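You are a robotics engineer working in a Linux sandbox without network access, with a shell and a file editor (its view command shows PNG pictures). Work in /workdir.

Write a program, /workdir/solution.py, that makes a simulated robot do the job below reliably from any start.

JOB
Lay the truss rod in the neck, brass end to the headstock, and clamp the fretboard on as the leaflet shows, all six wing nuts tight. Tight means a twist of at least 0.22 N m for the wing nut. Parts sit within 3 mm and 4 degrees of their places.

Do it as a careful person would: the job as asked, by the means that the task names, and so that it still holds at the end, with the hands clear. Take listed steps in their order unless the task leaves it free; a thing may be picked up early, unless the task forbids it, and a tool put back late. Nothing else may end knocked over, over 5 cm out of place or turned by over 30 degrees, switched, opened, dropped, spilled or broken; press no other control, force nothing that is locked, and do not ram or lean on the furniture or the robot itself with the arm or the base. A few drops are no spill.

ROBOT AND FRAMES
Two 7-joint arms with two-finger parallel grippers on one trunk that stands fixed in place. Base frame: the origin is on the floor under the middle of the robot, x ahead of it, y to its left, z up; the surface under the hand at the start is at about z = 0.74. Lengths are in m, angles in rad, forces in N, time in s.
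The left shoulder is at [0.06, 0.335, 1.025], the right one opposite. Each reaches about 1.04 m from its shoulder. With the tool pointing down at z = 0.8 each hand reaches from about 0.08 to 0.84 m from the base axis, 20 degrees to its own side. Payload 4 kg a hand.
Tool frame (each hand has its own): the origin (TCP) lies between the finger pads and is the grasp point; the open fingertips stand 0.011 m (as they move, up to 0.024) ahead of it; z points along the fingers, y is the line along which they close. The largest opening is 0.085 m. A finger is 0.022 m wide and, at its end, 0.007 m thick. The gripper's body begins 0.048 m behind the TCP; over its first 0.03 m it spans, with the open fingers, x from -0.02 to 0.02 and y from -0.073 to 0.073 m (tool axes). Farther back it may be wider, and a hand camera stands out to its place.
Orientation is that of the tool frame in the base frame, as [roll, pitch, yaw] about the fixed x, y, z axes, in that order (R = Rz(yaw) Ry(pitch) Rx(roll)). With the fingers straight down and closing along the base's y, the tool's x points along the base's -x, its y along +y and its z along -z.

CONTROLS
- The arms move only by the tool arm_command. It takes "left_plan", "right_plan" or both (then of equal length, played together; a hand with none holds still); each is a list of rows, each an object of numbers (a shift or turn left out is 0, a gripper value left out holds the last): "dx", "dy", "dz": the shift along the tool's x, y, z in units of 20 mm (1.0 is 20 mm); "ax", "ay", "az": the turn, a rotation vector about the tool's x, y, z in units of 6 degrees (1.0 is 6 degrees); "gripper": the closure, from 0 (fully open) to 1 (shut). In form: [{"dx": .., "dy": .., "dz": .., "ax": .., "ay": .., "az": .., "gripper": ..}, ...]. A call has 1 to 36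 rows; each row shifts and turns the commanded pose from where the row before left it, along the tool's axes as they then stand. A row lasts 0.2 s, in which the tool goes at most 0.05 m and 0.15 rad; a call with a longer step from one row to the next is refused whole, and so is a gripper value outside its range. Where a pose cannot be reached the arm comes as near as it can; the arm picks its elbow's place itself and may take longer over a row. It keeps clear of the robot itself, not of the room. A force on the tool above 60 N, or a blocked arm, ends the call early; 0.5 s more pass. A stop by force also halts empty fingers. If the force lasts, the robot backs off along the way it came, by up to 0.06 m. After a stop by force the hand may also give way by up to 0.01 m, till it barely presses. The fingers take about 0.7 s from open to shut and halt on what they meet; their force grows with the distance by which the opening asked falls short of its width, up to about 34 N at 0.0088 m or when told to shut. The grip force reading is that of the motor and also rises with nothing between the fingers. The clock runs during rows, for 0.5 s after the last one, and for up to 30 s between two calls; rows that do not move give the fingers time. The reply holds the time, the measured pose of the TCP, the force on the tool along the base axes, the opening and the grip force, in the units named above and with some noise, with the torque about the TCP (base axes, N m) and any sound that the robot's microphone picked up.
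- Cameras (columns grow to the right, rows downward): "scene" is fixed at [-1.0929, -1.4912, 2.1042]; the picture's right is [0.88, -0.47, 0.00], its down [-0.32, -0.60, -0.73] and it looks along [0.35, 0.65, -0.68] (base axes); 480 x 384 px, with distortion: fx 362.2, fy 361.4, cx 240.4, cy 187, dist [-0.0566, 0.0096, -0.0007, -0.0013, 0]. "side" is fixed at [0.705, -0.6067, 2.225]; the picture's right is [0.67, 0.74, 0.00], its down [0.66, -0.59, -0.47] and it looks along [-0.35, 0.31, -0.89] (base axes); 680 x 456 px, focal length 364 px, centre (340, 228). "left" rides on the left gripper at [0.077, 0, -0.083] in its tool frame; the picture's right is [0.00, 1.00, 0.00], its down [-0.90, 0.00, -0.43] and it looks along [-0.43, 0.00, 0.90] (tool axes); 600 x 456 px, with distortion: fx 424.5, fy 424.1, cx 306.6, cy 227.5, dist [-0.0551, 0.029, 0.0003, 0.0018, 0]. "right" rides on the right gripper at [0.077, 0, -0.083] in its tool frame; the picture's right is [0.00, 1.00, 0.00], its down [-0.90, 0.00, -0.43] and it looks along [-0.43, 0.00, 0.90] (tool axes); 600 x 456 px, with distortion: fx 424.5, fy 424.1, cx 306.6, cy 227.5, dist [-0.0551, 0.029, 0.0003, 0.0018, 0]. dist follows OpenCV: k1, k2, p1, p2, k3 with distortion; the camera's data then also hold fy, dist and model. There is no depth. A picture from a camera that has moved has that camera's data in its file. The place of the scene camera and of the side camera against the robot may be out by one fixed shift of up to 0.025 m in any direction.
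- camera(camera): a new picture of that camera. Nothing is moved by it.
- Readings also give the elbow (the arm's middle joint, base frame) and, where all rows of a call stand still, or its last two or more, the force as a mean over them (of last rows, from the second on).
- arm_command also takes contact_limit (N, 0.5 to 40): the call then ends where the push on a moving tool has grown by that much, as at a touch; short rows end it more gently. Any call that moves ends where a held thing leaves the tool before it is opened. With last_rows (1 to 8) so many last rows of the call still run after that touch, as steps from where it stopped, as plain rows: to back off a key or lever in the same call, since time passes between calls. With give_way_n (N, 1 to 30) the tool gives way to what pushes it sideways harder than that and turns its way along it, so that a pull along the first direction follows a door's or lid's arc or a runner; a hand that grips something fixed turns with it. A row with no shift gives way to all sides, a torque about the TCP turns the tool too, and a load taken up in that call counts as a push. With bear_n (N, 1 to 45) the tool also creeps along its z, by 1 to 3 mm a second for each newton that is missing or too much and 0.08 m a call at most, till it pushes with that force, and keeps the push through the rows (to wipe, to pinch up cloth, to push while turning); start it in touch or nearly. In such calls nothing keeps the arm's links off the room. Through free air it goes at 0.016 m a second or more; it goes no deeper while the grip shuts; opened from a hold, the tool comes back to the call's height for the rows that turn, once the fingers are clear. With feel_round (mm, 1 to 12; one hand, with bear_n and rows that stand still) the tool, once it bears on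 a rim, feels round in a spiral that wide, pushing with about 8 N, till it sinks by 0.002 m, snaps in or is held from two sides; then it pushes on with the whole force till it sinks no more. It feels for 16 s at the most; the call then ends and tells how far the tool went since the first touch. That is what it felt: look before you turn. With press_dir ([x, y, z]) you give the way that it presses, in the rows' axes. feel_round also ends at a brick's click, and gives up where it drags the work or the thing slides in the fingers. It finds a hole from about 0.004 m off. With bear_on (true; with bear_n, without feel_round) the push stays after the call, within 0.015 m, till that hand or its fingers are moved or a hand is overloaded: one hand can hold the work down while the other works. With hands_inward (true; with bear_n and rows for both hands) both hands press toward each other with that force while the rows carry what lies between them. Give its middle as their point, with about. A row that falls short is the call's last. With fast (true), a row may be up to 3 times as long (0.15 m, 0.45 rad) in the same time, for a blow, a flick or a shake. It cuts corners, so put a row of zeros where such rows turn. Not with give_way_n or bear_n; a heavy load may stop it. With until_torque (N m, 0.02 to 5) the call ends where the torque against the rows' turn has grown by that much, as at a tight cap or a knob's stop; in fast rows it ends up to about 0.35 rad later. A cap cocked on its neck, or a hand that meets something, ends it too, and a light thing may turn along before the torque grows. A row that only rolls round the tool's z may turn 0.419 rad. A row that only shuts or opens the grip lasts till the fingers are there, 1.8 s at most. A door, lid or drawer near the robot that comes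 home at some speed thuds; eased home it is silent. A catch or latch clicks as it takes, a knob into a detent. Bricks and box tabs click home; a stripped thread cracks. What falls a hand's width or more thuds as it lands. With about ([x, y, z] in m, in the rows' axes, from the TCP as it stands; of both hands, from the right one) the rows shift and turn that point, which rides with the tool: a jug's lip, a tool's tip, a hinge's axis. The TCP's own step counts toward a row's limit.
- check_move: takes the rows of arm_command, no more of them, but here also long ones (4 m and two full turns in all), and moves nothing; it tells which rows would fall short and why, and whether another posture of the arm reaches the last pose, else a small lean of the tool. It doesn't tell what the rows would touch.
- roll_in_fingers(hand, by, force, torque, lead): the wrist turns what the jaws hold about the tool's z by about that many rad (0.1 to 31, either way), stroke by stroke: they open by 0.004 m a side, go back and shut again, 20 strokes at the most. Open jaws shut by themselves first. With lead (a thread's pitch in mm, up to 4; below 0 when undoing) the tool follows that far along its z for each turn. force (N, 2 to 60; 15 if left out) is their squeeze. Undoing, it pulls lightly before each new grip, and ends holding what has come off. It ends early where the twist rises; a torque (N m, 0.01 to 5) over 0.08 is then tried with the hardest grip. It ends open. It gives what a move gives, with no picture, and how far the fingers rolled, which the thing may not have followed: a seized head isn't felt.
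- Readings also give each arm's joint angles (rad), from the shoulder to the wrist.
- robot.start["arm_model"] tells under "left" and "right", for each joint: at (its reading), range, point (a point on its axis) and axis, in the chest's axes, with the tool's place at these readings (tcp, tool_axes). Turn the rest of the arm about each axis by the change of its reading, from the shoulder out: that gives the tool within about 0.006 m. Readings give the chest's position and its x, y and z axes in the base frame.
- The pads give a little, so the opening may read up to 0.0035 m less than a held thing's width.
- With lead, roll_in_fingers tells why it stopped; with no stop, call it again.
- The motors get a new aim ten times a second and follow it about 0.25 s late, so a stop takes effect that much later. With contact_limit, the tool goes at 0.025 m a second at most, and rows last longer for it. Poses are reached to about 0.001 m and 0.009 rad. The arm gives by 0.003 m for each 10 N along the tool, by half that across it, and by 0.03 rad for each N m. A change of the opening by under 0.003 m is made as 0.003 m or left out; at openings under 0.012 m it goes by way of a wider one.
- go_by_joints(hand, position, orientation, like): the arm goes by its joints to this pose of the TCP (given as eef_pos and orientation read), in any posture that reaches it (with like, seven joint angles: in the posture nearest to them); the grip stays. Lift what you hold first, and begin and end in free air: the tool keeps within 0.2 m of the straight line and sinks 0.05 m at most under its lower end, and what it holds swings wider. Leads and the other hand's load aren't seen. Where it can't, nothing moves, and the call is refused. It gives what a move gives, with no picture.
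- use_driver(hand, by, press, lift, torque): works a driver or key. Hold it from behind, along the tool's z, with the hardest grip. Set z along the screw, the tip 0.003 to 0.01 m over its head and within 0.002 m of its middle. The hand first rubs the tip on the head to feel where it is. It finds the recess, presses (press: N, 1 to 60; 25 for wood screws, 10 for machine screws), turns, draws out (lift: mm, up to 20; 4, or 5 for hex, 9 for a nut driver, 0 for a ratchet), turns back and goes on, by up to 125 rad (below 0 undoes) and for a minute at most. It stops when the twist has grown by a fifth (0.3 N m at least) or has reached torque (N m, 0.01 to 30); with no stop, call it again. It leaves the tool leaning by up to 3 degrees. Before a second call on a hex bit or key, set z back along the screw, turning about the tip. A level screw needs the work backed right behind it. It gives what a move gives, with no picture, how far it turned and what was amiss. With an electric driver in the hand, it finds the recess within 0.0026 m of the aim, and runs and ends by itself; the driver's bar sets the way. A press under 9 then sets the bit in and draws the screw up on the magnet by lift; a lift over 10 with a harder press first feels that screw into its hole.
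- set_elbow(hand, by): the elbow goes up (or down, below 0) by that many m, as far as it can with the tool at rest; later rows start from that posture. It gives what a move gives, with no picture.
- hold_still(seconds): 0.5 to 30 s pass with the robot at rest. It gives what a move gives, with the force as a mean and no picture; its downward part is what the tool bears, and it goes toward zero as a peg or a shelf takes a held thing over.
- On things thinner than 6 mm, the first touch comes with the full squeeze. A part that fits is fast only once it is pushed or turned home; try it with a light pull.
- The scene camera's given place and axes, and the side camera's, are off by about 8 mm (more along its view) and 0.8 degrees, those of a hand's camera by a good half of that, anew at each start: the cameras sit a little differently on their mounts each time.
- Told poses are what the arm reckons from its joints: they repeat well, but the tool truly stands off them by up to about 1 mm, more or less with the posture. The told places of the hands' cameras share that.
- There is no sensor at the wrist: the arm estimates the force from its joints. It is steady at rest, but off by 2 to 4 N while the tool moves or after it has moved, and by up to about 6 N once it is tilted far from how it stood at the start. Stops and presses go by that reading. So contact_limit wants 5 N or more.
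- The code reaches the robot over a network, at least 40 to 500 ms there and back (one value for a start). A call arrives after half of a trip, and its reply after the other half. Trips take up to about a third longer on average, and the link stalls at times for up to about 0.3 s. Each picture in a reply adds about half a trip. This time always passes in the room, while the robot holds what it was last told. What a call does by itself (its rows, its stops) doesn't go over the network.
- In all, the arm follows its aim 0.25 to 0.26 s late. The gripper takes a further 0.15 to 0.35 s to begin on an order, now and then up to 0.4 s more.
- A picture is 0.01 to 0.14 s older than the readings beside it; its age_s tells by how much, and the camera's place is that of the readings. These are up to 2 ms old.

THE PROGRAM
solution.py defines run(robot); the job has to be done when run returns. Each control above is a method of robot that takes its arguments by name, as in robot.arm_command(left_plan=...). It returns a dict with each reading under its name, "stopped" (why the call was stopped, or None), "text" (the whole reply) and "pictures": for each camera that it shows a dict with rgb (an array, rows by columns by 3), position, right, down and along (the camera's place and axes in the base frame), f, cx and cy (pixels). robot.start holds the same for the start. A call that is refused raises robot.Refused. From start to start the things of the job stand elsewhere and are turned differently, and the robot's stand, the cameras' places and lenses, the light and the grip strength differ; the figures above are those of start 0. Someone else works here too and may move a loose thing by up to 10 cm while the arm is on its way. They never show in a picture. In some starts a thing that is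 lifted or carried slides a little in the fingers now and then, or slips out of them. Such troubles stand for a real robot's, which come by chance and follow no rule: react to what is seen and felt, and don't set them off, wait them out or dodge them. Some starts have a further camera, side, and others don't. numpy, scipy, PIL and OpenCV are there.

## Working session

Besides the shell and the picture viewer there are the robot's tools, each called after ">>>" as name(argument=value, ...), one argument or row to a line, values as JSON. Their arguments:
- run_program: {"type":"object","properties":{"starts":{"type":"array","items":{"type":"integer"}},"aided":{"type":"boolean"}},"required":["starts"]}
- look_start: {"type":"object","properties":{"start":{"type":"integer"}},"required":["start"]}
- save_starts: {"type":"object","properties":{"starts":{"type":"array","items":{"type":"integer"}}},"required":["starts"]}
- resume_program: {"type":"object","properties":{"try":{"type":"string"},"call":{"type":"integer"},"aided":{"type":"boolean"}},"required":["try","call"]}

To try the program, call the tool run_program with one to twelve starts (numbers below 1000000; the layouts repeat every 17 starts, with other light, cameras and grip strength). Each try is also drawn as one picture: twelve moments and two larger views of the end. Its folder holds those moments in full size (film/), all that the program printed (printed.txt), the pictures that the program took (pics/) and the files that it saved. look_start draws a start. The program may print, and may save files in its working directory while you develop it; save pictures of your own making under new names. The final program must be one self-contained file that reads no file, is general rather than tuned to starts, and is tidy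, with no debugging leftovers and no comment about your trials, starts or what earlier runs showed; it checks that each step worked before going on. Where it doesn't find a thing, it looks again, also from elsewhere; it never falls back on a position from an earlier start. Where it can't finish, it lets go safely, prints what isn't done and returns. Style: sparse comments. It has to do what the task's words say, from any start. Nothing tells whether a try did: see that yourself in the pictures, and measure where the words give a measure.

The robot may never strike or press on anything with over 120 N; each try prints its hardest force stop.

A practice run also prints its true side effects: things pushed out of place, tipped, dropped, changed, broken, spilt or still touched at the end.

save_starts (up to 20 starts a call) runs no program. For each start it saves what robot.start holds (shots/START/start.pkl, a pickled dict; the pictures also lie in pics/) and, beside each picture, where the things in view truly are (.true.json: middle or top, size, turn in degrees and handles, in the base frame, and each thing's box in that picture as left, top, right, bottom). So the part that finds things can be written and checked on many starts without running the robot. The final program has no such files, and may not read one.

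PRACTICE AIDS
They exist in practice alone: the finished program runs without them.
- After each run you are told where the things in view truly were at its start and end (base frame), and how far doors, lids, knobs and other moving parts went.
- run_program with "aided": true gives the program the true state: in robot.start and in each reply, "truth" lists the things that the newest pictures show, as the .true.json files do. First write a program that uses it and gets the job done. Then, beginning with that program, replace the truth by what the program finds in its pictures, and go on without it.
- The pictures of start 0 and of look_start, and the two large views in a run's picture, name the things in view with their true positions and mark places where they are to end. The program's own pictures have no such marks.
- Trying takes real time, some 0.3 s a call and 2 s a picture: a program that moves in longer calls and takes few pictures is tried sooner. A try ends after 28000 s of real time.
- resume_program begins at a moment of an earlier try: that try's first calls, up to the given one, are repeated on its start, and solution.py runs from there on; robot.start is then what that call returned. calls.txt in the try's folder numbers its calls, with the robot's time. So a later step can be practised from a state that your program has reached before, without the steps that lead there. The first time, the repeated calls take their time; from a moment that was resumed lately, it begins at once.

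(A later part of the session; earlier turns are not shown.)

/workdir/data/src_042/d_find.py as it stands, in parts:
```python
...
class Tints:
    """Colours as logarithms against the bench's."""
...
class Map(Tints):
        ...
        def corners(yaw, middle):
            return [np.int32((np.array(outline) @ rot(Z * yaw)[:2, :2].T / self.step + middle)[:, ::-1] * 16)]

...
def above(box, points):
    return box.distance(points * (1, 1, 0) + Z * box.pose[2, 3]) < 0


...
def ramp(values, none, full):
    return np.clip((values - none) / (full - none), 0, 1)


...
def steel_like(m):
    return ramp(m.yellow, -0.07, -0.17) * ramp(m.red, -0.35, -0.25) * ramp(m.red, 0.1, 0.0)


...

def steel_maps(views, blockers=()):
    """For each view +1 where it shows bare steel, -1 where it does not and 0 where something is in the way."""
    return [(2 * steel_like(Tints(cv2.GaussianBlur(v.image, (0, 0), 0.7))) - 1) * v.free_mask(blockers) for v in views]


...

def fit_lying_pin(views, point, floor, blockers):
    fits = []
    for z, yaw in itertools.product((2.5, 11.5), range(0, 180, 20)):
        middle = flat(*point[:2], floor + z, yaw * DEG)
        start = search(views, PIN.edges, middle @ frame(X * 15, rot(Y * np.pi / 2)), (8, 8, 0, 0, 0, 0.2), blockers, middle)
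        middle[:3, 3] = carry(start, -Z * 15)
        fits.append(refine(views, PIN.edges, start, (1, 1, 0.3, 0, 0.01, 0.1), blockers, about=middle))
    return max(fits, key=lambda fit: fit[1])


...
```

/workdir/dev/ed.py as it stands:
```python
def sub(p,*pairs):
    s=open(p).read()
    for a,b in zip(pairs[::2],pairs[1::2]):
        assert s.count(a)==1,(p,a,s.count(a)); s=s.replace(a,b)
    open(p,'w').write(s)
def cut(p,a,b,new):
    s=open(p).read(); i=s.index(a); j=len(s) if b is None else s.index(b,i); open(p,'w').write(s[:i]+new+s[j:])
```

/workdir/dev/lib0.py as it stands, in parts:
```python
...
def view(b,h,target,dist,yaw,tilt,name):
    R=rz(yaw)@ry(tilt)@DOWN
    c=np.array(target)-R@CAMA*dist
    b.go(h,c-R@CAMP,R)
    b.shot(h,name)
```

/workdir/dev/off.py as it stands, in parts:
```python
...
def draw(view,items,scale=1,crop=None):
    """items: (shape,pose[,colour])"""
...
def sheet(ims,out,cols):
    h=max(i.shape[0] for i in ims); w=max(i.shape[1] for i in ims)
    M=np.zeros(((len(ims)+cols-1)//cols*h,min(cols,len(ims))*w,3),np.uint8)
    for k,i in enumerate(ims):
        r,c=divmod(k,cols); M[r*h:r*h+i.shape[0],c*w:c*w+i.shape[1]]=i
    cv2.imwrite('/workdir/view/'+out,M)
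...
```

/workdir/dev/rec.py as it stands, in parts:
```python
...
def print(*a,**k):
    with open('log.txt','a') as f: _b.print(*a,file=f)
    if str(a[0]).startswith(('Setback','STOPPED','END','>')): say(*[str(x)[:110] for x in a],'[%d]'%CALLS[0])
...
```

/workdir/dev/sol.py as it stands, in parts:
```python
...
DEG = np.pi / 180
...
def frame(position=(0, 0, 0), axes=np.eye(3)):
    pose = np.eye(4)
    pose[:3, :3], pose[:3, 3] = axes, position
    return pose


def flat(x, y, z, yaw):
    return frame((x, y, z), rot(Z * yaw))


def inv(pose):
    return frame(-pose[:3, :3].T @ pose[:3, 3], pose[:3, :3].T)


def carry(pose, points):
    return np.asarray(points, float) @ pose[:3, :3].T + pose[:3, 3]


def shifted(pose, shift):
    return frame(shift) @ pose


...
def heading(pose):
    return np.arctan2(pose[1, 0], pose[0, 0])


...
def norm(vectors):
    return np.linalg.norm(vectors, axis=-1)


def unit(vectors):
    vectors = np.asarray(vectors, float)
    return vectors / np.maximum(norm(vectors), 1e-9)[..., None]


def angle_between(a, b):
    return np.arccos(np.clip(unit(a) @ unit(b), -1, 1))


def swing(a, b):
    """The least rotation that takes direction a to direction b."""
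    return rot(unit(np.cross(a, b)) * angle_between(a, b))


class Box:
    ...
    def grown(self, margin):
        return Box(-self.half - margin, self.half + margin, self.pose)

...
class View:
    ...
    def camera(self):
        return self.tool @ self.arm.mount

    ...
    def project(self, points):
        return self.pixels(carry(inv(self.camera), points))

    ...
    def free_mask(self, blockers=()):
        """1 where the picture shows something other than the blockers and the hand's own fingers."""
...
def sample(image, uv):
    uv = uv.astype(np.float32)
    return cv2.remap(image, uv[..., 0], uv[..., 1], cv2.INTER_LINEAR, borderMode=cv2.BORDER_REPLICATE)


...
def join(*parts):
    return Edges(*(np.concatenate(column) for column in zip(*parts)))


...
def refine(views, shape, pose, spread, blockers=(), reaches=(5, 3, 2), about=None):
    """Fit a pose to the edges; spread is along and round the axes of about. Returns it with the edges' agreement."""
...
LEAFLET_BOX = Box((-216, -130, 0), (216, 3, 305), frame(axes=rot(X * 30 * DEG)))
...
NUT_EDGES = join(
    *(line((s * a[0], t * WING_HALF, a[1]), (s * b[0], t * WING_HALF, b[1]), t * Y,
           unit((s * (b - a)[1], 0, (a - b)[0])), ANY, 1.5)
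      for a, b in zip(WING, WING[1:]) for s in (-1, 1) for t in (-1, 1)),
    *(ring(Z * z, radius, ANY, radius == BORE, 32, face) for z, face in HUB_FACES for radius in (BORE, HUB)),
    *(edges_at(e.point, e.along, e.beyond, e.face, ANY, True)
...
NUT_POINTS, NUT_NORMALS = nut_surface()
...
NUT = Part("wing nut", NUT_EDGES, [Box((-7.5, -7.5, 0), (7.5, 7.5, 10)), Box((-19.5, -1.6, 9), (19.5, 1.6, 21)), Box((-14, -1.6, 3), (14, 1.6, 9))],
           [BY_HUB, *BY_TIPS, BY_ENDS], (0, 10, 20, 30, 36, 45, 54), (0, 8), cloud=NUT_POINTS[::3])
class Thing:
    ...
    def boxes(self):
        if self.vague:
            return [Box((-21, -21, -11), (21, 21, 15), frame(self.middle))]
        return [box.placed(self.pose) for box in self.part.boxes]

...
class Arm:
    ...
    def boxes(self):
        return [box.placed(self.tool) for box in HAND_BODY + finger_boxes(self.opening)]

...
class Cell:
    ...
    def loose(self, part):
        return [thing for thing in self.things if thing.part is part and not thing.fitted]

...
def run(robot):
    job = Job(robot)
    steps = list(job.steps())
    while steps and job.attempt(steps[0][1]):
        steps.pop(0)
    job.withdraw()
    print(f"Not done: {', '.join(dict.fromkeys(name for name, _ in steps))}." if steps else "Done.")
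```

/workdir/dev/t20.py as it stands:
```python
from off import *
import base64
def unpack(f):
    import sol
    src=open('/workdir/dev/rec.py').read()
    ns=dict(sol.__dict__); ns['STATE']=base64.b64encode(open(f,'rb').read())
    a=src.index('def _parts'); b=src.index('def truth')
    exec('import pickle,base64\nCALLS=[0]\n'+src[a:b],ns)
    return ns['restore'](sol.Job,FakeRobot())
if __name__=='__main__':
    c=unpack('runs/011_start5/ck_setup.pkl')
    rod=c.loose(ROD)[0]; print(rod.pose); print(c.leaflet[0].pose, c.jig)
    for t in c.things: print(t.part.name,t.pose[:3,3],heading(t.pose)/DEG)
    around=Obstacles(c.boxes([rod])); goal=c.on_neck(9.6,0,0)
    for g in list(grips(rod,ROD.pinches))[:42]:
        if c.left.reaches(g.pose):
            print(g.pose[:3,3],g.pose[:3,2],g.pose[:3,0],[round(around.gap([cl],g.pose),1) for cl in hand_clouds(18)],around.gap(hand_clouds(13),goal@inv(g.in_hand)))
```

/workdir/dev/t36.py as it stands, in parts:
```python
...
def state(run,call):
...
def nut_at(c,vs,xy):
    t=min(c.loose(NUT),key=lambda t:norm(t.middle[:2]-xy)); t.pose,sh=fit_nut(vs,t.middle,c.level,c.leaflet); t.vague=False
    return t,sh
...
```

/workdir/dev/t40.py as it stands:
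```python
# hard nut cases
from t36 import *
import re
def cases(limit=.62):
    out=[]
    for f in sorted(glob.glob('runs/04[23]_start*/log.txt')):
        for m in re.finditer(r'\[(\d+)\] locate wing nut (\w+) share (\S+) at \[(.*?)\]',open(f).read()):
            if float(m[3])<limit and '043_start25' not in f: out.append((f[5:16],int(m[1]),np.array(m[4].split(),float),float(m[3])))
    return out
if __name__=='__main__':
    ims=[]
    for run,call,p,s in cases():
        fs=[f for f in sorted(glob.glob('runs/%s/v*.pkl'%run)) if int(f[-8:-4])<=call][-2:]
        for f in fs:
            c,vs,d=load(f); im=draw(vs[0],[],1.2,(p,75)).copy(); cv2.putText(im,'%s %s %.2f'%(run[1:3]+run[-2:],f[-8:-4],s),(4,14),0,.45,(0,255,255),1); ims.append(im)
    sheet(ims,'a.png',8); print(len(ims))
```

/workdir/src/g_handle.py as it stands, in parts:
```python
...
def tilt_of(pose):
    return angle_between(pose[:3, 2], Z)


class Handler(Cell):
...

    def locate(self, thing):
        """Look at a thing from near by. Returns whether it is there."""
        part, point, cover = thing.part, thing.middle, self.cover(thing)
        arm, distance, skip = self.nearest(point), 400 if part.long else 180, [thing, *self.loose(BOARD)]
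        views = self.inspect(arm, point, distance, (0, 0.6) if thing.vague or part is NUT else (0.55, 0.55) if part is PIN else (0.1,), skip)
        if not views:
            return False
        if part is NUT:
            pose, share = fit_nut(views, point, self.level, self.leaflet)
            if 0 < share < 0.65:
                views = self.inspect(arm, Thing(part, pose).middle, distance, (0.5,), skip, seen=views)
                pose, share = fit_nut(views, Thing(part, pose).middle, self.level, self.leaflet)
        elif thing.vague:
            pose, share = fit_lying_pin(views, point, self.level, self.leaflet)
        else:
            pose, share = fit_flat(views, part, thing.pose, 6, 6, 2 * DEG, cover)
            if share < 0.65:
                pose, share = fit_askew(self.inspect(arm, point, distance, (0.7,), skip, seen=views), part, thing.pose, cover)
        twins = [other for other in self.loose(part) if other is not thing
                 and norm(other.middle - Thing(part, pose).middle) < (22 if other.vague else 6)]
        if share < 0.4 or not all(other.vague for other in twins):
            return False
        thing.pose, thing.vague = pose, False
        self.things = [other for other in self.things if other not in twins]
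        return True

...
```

View /workdir/view/a.png

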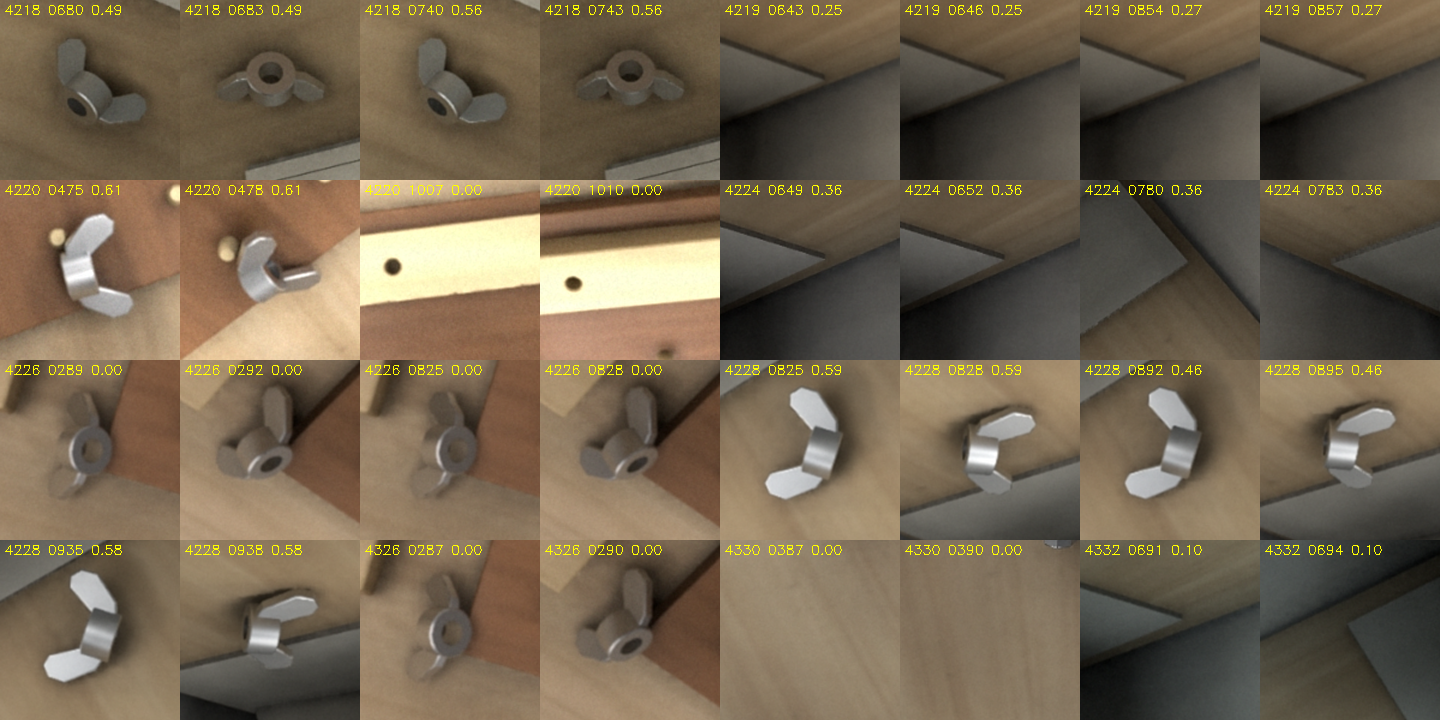

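```bash
cd /workdir && python3 - <<'E'
import sys; sys.path.insert(0,'dev')
from ed import *
cut('src/d_find.py','def steel_maps(','def fit_lying_pin(','''def nut_maps(view, blockers):
    """+1 where a view shows bare steel and -1 where not, and twice the direction of its edges as cosine and sine."""
    image = cv2.GaussianBlur(view.image, (0, 0), 0.8)
    down, right = np.gradient(np.log(image + 0.15), axis=(0, 1))
    strength = (down ** 2 + right ** 2).mean(2) + 0.012 ** 2
    maps = [2 * steel_like(Tints(image)) - 1, (down ** 2 - right ** 2).mean(2) / strength, -2 * (down * right).mean(2) / strength]
    return np.dstack(maps) * view.free_mask(blockers)[..., None]


def nut_scores(view, maps, places, axes):
    """How well nut poses explain a picture's steel and edges. Faces that mirror the bench do not look like steel."""
    sight = np.einsum("ni,nij->nj", unit(view.camera[:3, 3] - places), axes).astype(np.float32)
    middle, edges = places.mean(0), NUT_EDGES
    slopes = np.float32(axes.transpose(0, 2, 1) @ (view.project(middle + np.eye(3)) - view.project(middle - np.eye(3))) / 2)
    origins, normals = np.float32(view.project(places)[:, None]), NUT_NORMALS[::3]
    facing = sight @ normals.T
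    upward = 2 * facing * (axes[:, 2] @ normals.T) - (sight * axes[:, 2]).sum(1)[:, None]
    steel = sample(maps[..., 0], origins + NUT_POINTS[::3] @ slopes) * np.maximum(facing, 0) * ramp(upward, -0.25, 0.15)
    front, behind = sight @ edges.face.T, sight @ edges.beyond.T
    u, v = np.moveaxis(np.float32(edges.along) @ slopes, -1, 0)
    cosine, sine = np.moveaxis(sample(maps[..., 1:], origins + np.float32(edges.point) @ slopes), -1, 0)
    along = (cosine * (u * u - v * v) + sine * 2 * u * v) / (u * u + v * v + 1)
    return STEELW * steel.sum(1) + (along * np.where(edges.outline, front * behind < 0, front > 0.1)).sum(1)

STEELW = 1.0
# The ways in which a nut rests, as roll and tilt in degrees.
NUT_LIES = [[(0, 90), (-20, 90), (20, 90)], [(0, 0), (0, 180)], [(0, 120), (0, 120), (0, 145), (0, 70)]]


def search_nut(views, maps, point, floors, lies, chance):
    """Search a wing nut's poses about a point, beginning with those lies. Returns the best."""
    count = 6000
    angles = np.c_[chance.choice(lies, count) + chance.normal(size=(count, 2)) * 3, chance.uniform(0, 360, count)]
    turns = Rotation.from_euler("zxz", angles, degrees=True)
    middles = point + chance.normal(size=(count, 3)) * 3.5
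    middles[:, 2] = chance.choice(floors, count) - (turns.as_matrix()[:, 2] @ (NUT.cloud - Z * 10).T).min(1)
    for generation in range(14):
        width, axes = 0.75 ** generation, turns.as_matrix()
        places = middles - 10 * axes[:, :, 2]
        scores = sum(nut_scores(view, cv2.GaussianBlur(seen, (0, 0), 0.7 + 2.3 * width), places, axes) for view, seen in zip(views, maps))
        lowest = places[:, 2] + (axes[:, 2] @ NUT.cloud.T).min(1)
        order = np.argsort(2 * np.maximum(np.abs(lowest[:, None] - floors).min(1) - 1, 0) - scores / len(views))
        best = frame(places[order[0]], axes[order[0]])
        parents = np.repeat(order[:max(10, int(150 * width))], 10 if generation < 5 else 20)
        steps = chance.normal(size=(len(parents), 6)) * width * (np.diff(parents, prepend=-1) == 0)[:, None]
        turns, middles = Rotation.from_rotvec(0.2 * steps[:, 3:]) * turns[parents], middles[parents] + 2 * steps[:, :3]
    return best


def afloat(pose, floors):
    """How far a nut is above or below the nearest of the heights on which it may rest."""
    return min(carry(pose, NUT_POINTS)[:, 2].min() - 0.2 - floors, key=abs)


def rested(pose, floors, within):
    """A nut's pose with the errors taken out that it can't have if it stands or lies on something level."""
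    axes, axis = pose[:3, :3], pose[:3, 2]
    for target in (Z, -Z, axis * (1, 1, 0)):
        if angle_between(axis, target) < within:
            axes = swing(axis, target) @ axes
    pose = frame(carry(pose, Z * 12) - 12 * axes[:, 2], axes)
    return shifted(pose, -Z * 0.7 * afloat(pose, floors)) if abs(afloat(pose, floors)) < 3 else pose


def fit_nut(views, point, floors, blockers=()):
    """The pose of a wing nut near a point, and the agreement of its edges."""
    fits, chance, maps = [], np.random.default_rng(0), [nut_maps(view, blockers) for view in views]
    for _ in range(2):
        for lies in NUT_LIES:
            found = search_nut(views, maps, point, floors, lies, chance)
            for start in (found, rested(found, floors, 25 * DEG)):
                pose, share = refine(views, NUT_EDGES, start, (1, 1, 1, 0.1, 0.1, 0.1), blockers, (4, 3, 2))
                fits.append((pose, share - 0.05 * max(abs(afloat(pose, floors)) - 1.5, 0)))
        pose, share = max(fits, key=lambda fit: fit[1])
        if share > 0.72:
            break
    return rested(pose, floors, 8 * DEG), share


''')
sub('src/d_find.py','''def fit_lying_pin(views, point, floor, blockers):
    fits = []
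    for z, yaw in itertools.product((2.5, 11.5), range(0, 180, 20)):
        middle = flat(*point[:2], floor + z, yaw * DEG)''','''def fit_lying_pin(views, point, floors, blockers):
    fits = []
    for floor, yaw in itertools.product(floors, range(0, 180, 20)):
        middle = flat(*point[:2], floor + 2.5, yaw * DEG)''')
sub('src/g_handle.py','''    def locate(self, thing):''','''    def floors(self, thing):
        """The heights on which a small thing may rest."""
        tops = [box.corners()[:, 2].max() for box in self.boxes([thing]) if above(box.grown(15), thing.middle)]
        return np.unique(np.round([top for top in tops if top < self.level + 95], 1))

    def locate(self, thing):''',
'''fit_nut(views, point, self.level, self.leaflet)''','''fit_nut(views, point, self.floors(thing), self.leaflet)''',
'''Thing(part, pose).middle, self.level, self.leaflet)''','''Thing(part, pose).middle, self.floors(thing), self.leaflet)''',
'''fit_lying_pin(views, point, self.level, self.leaflet)''','''fit_lying_pin(views, point, self.floors(thing), self.leaflet)''')
sub('dev/t36.py','fit_nut(vs,t.middle,c.level,c.leaflet)','fit_nut(vs,t.middle,c.floors(t),c.leaflet)')
E
python3 dev/build.py
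cat > dev/t41.py <<'E'
from t40 import *
def get(run,call,p):
    c,vs=state(run,call)
    t=min(c.loose(NUT),key=lambda t:norm(t.middle[:2]-p[:2])); return c,vs,t
HARD=[(r,n,p) for r,n,p,s in cases()]+[('043_start26',397,np.array([397,0,750.])),('043_start26',377,np.array([397,0,750.])),('043_start26',357,np.array([549,-486,750.])),('043_start34',431,np.array([560,-158,750.]))]
def one(a):
    (run,call,p),w=a; sol.STEELW=w
    c,vs,t=get(run,call,p); t0=time.time()
    pose,sh=fit_nut(vs,t.middle,c.floors(t),c.leaflet)
    txt='%s %d: %.2f tilt %3.0f low %4.1f d %4.1f %.0fs'%(run[1:3]+run[-2:],call,sh,tilt_of(pose)/DEG,carry(pose,NUT_POINTS)[:,2].min()-c.level,norm((Thing(NUT,pose).middle-t.middle)[:2]),time.time()-t0)
    return txt,[draw(v,[(NUT_EDGES,pose)],1.2,(t.middle,75)) for v in vs]
if __name__=='__main__':
    from multiprocessing import Pool
    W=[float(x) for x in sys.argv[1:]]
    R=[Pool(2).map(one,[(h,w) for h in HARD]) for w in W]
    for r in zip(*R): print(' | '.join(x[0] for x in r))
    sheet([i for r in R[0] for i in r[1]],'a.png',8)
E
OMP_NUM_THREADS=1 python3 dev/t41.py 0.7 0 2
```

```text
4218 683: 0.87 tilt 120 low  0.5 d  4.0 1s | 4218 683: 0.87 tilt 120 low  0.5 d  4.0 1s | 4218 683: 0.85 tilt 120 low  0.5 d  4.0 2s
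4218 743: 0.88 tilt 120 low  0.4 d  3.3 1s | 4218 743: 0.88 tilt 120 low  0.4 d  3.3 1s | 4218 743: 0.88 tilt 120 low  0.4 d  3.3 1s
4219 646: 0.47 tilt 146 low -0.0 d  4.8 2s | 4219 646: 0.57 tilt 149 low  0.0 d  2.3 3s | 4219 646: 0.43 tilt 147 low  0.3 d  5.7 3s
4219 857: 0.47 tilt  32 low  0.3 d  9.0 3s | 4219 857: 0.60 tilt  19 low -0.5 d  2.8 3s | 4219 857: 0.41 tilt 151 low -0.1 d  6.2 3s
4220 478: 0.61 tilt  90 low  8.4 d  2.8 3s | 4220 478: 0.62 tilt  90 low  8.5 d  2.8 3s | 4220 478: 0.62 tilt  90 low  8.4 d  2.8 3s
4220 1010: 0.34 tilt  90 low  8.6 d 18.0 3s | 4220 1010: 0.30 tilt  90 low 20.5 d 16.4 3s | 4220 1010: 0.23 tilt  90 low  8.1 d  7.0 3s
4224 652: 0.51 tilt  29 low  0.7 d  5.1 3s | 4224 652: 0.79 tilt  30 low  0.1 d  5.7 1s | 4224 652: 0.31 tilt  40 low  0.4 d 14.9 3s
4224 783: 0.46 tilt  72 low  0.0 d  8.7 3s | 4224 783: 0.52 tilt 104 low -0.2 d  6.1 3s | 4224 783: 0.41 tilt  68 low  0.7 d  7.2 3s
4226 292: 0.82 tilt 144 low  0.5 d  5.2 1s | 4226 292: 0.82 tilt 144 low  0.5 d  5.2 1s | 4226 292: 0.82 tilt 145 low  0.5 d  5.2 1s
4226 828: 0.81 tilt 141 low  0.5 d  3.2 1s | 4226 828: 0.81 tilt 141 low  0.5 d  3.3 1s | 4226 828: 0.81 tilt 141 low  0.6 d  3.3 2s
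4228 828: 0.68 tilt  90 low  0.2 d  4.9 3s | 4228 828: 0.44 tilt  90 low -0.1 d  5.1 3s | 4228 828: 0.69 tilt  90 low  0.2 d  4.9 3s
4228 895: 0.73 tilt  90 low  0.2 d  6.9 1s | 4228 895: 0.46 tilt 100 low -0.2 d  6.9 3s | 4228 895: 0.73 tilt  90 low  0.2 d  6.8 1s
4228 938: 0.47 tilt  99 low -0.3 d  2.3 3s | 4228 938: 0.54 tilt 100 low -0.2 d  2.0 3s | 4228 938: 0.48 tilt  90 low -0.0 d  1.8 4s
4326 290: 0.81 tilt 145 low  0.6 d  4.7 1s | 4326 290: 0.79 tilt 145 low  0.6 d  4.7 1s | 4326 290: 0.82 tilt 146 low  0.6 d  4.7 2s
4330 390: 0.08 tilt 100 low  0.2 d  9.5 2s | 4330 390: 0.06 tilt  99 low -0.1 d 17.6 3s | 4330 390: 0.02 tilt 130 low  0.1 d  5.9 3s
4332 694: 0.40 tilt  31 low  0.1 d  6.2 3s | 4332 694: 0.50 tilt  28 low  0.3 d  8.4 3s | 4332 694: 0.28 tilt  45 low  0.2 d 13.3 3s
4326 397: 0.93 tilt 180 low  0.4 d  0.7 1s | 4326 397: 0.93 tilt 180 low  0.4 d  0.7 1s | 4326 397: 0.93 tilt 180 low  0.4 d  0.1 2s
4326 377: 0.92 tilt 180 low  0.1 d  0.3 1s | 4326 377: 0.92 tilt 180 low  0.1 d  1.0 1s | 4326 377: 0.92 tilt 180 low  0.1 d  0.3 2s
4326 357: 0.87 tilt 180 low  8.9 d  8.8 1s | 4326 357: 0.87 tilt 180 low  8.9 d  8.8 1s | 4326 357: 0.87 tilt 180 low  8.9 d  8.8 1s
4334 431: 0.95 tilt   0 low -0.1 d  2.4 1s | 4334 431: 0.95 tilt   0 low -0.1 d  2.8 1s | 4334 431: 0.95 tilt   0 low -0.1 d  2.4 1s
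```

```bash
cd /workdir && cat > dev/t42.py <<'E'
from t41 import *
ims=[]
for k in (2,6,7,15,10,12):
    run,call,p=HARD[k]; c,vs,t=get(run,call,p)
    L=c.leaflet[0]; base=L.pose@inv(LEAFLET_BOX.pose)
    print(run,call,carry(inv(base),t.middle).round())
    v=vs[1]; im=draw(v,[],.8).copy()
    C=L.corners()
    for i,j in itertools.combinations(range(8),2):
        if bin(i^j).count('1')==1:
            P=np.linspace(C[i],C[j],60); P=P[(carry(inv(v.camera),P)[:,2]>30)&(P[:,2]>c.level-1)]
            for uv in v.project(P)*.8 if len(P) else []: cv2.circle(im,(int(uv[0]),int(uv[1])),1,(0,255,0),-1)
    ims.append(im)
sheet(ims,'a.png',3)
E
python3 dev/t42.py
```

```text
042_start19 646 [ 212. -180.   11.]
042_start24 652 [ 207. -183.   11.]
042_start24 783 [-215. -175.   11.]
043_start32 694 [ 207. -184.   11.]
042_start28 828 [-246.  -95.   11.]
042_start28 938 [-238.  -89.   11.]
```

View /workdir/view/a.png

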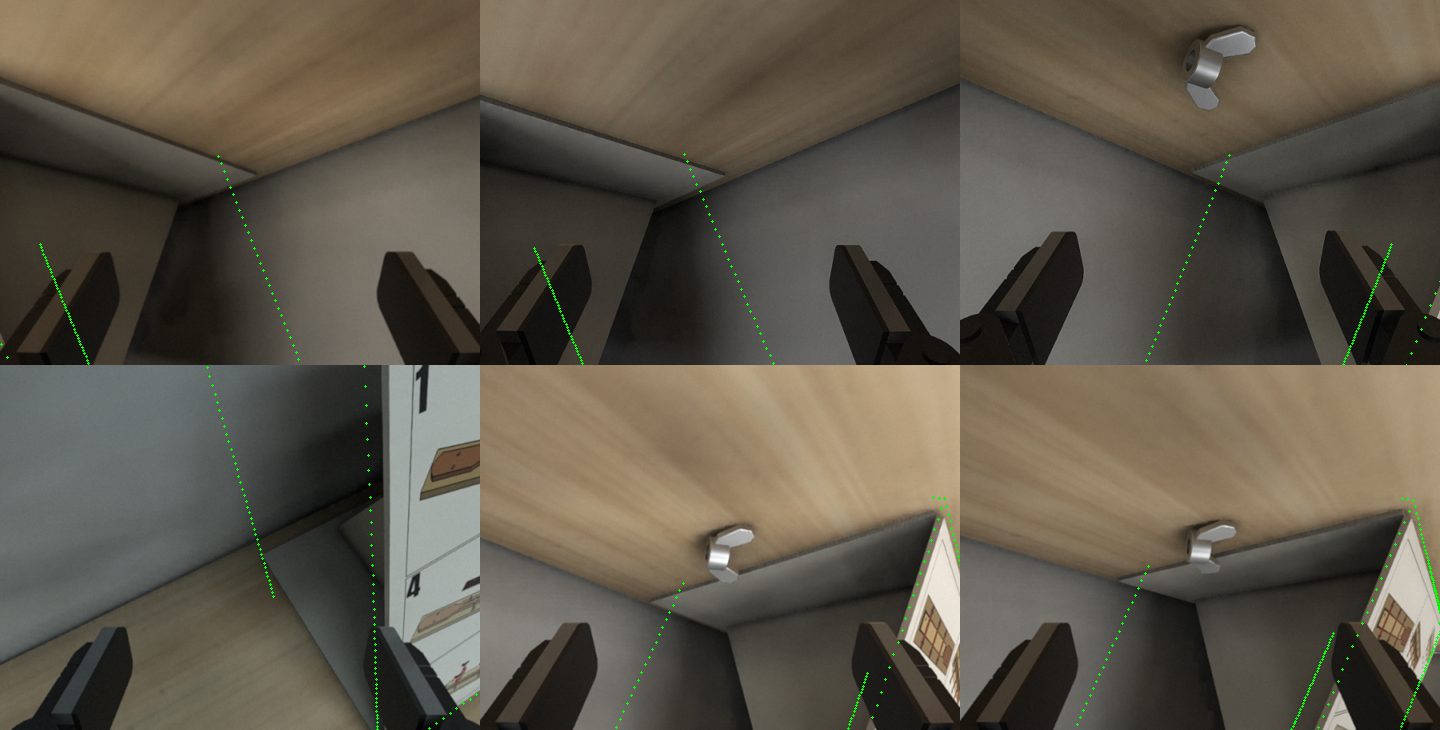

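```bash
cd /workdir && python3 - <<'E'
import sys; sys.path.insert(0,'dev')
from t20 import *
for f in sorted(glob.glob('runs/04[23]_start*/ck_00.pkl')):
    c=unpack(f); C=c.bench.corners(); base=c.leaflet[0].pose@inv(LEAFLET_BOX.pose)
    print(f[5:16],C.min(0)[:2].round(),C.max(0)[:2].round(),'leaflet',base[:2,3].round(),round(heading(base)/DEG),carry(base,[(-216,-185,0),(216,-185,0)])[:,0].round())
E
```

```text
042_start18 [ 200. -492.] [988. 708.] leaflet [801. 128.] 89 [982. 990.]
042_start19 [ 200. -540.] [988. 652.] leaflet [797.  54.] 90 [982. 982.]
042_start20 [ 200. -496.] [996. 740.] leaflet [795.  86.] 88 [972. 987.]
042_start21 [ 200. -492.] [996. 704.] leaflet [797. 106.] 90 [982. 982.]
042_start24 [ 200. -592.] [992. 604.] leaflet [793.  10.] 91 [982. 974.]
042_start25 [ 200. -392.] [996. 772.] leaflet [795. 210.] 89 [976. 984.]
042_start26 [ 200. -696.] [996. 500.] leaflet [ 789. -108.] 90 [974. 974.]
042_start27 [ 200. -592.] [996. 604.] leaflet [801. -14.] 92 [993. 978.]
042_start28 [ 200. -492.] [992. 728.] leaflet [795.  86.] 90 [980. 980.]
042_start29 [ 200. -644.] [988. 552.] leaflet [797. -46.] 90 [982. 982.]
043_start18 [ 200. -492.] [988. 708.] leaflet [801. 124.] 89 [982. 990.]
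043_start20 [ 200. -496.] [996. 740.] leaflet [795.  86.] 88 [972. 987.]
043_start25 [ 200. -392.] [996. 768.] leaflet [795. 210.] 89 [976. 984.]
043_start26 [ 200. -696.] [996. 504.] leaflet [ 789. -108.] 90 [974. 974.]
043_start28 [ 200. -492.] [992. 728.] leaflet [795.  86.] 90 [980. 980.]
043_start30 [ 200. -644.] [992. 552.] leaflet [803. -90.] 91 [992. 984.]
043_start31 [ 200. -492.] [996. 736.] leaflet [787.  82.] 90 [972. 972.]
043_start32 [ 200. -592.] [984. 604.] leaflet [789.  26.] 91 [978. 970.]
043_start33 [ 200. -544.] [996. 696.] leaflet [797.  54.] 90 [982. 982.]
043_start34 [ 200. -492.] [996. 720.] leaflet [803. 108.] 89 [984. 992.]
```

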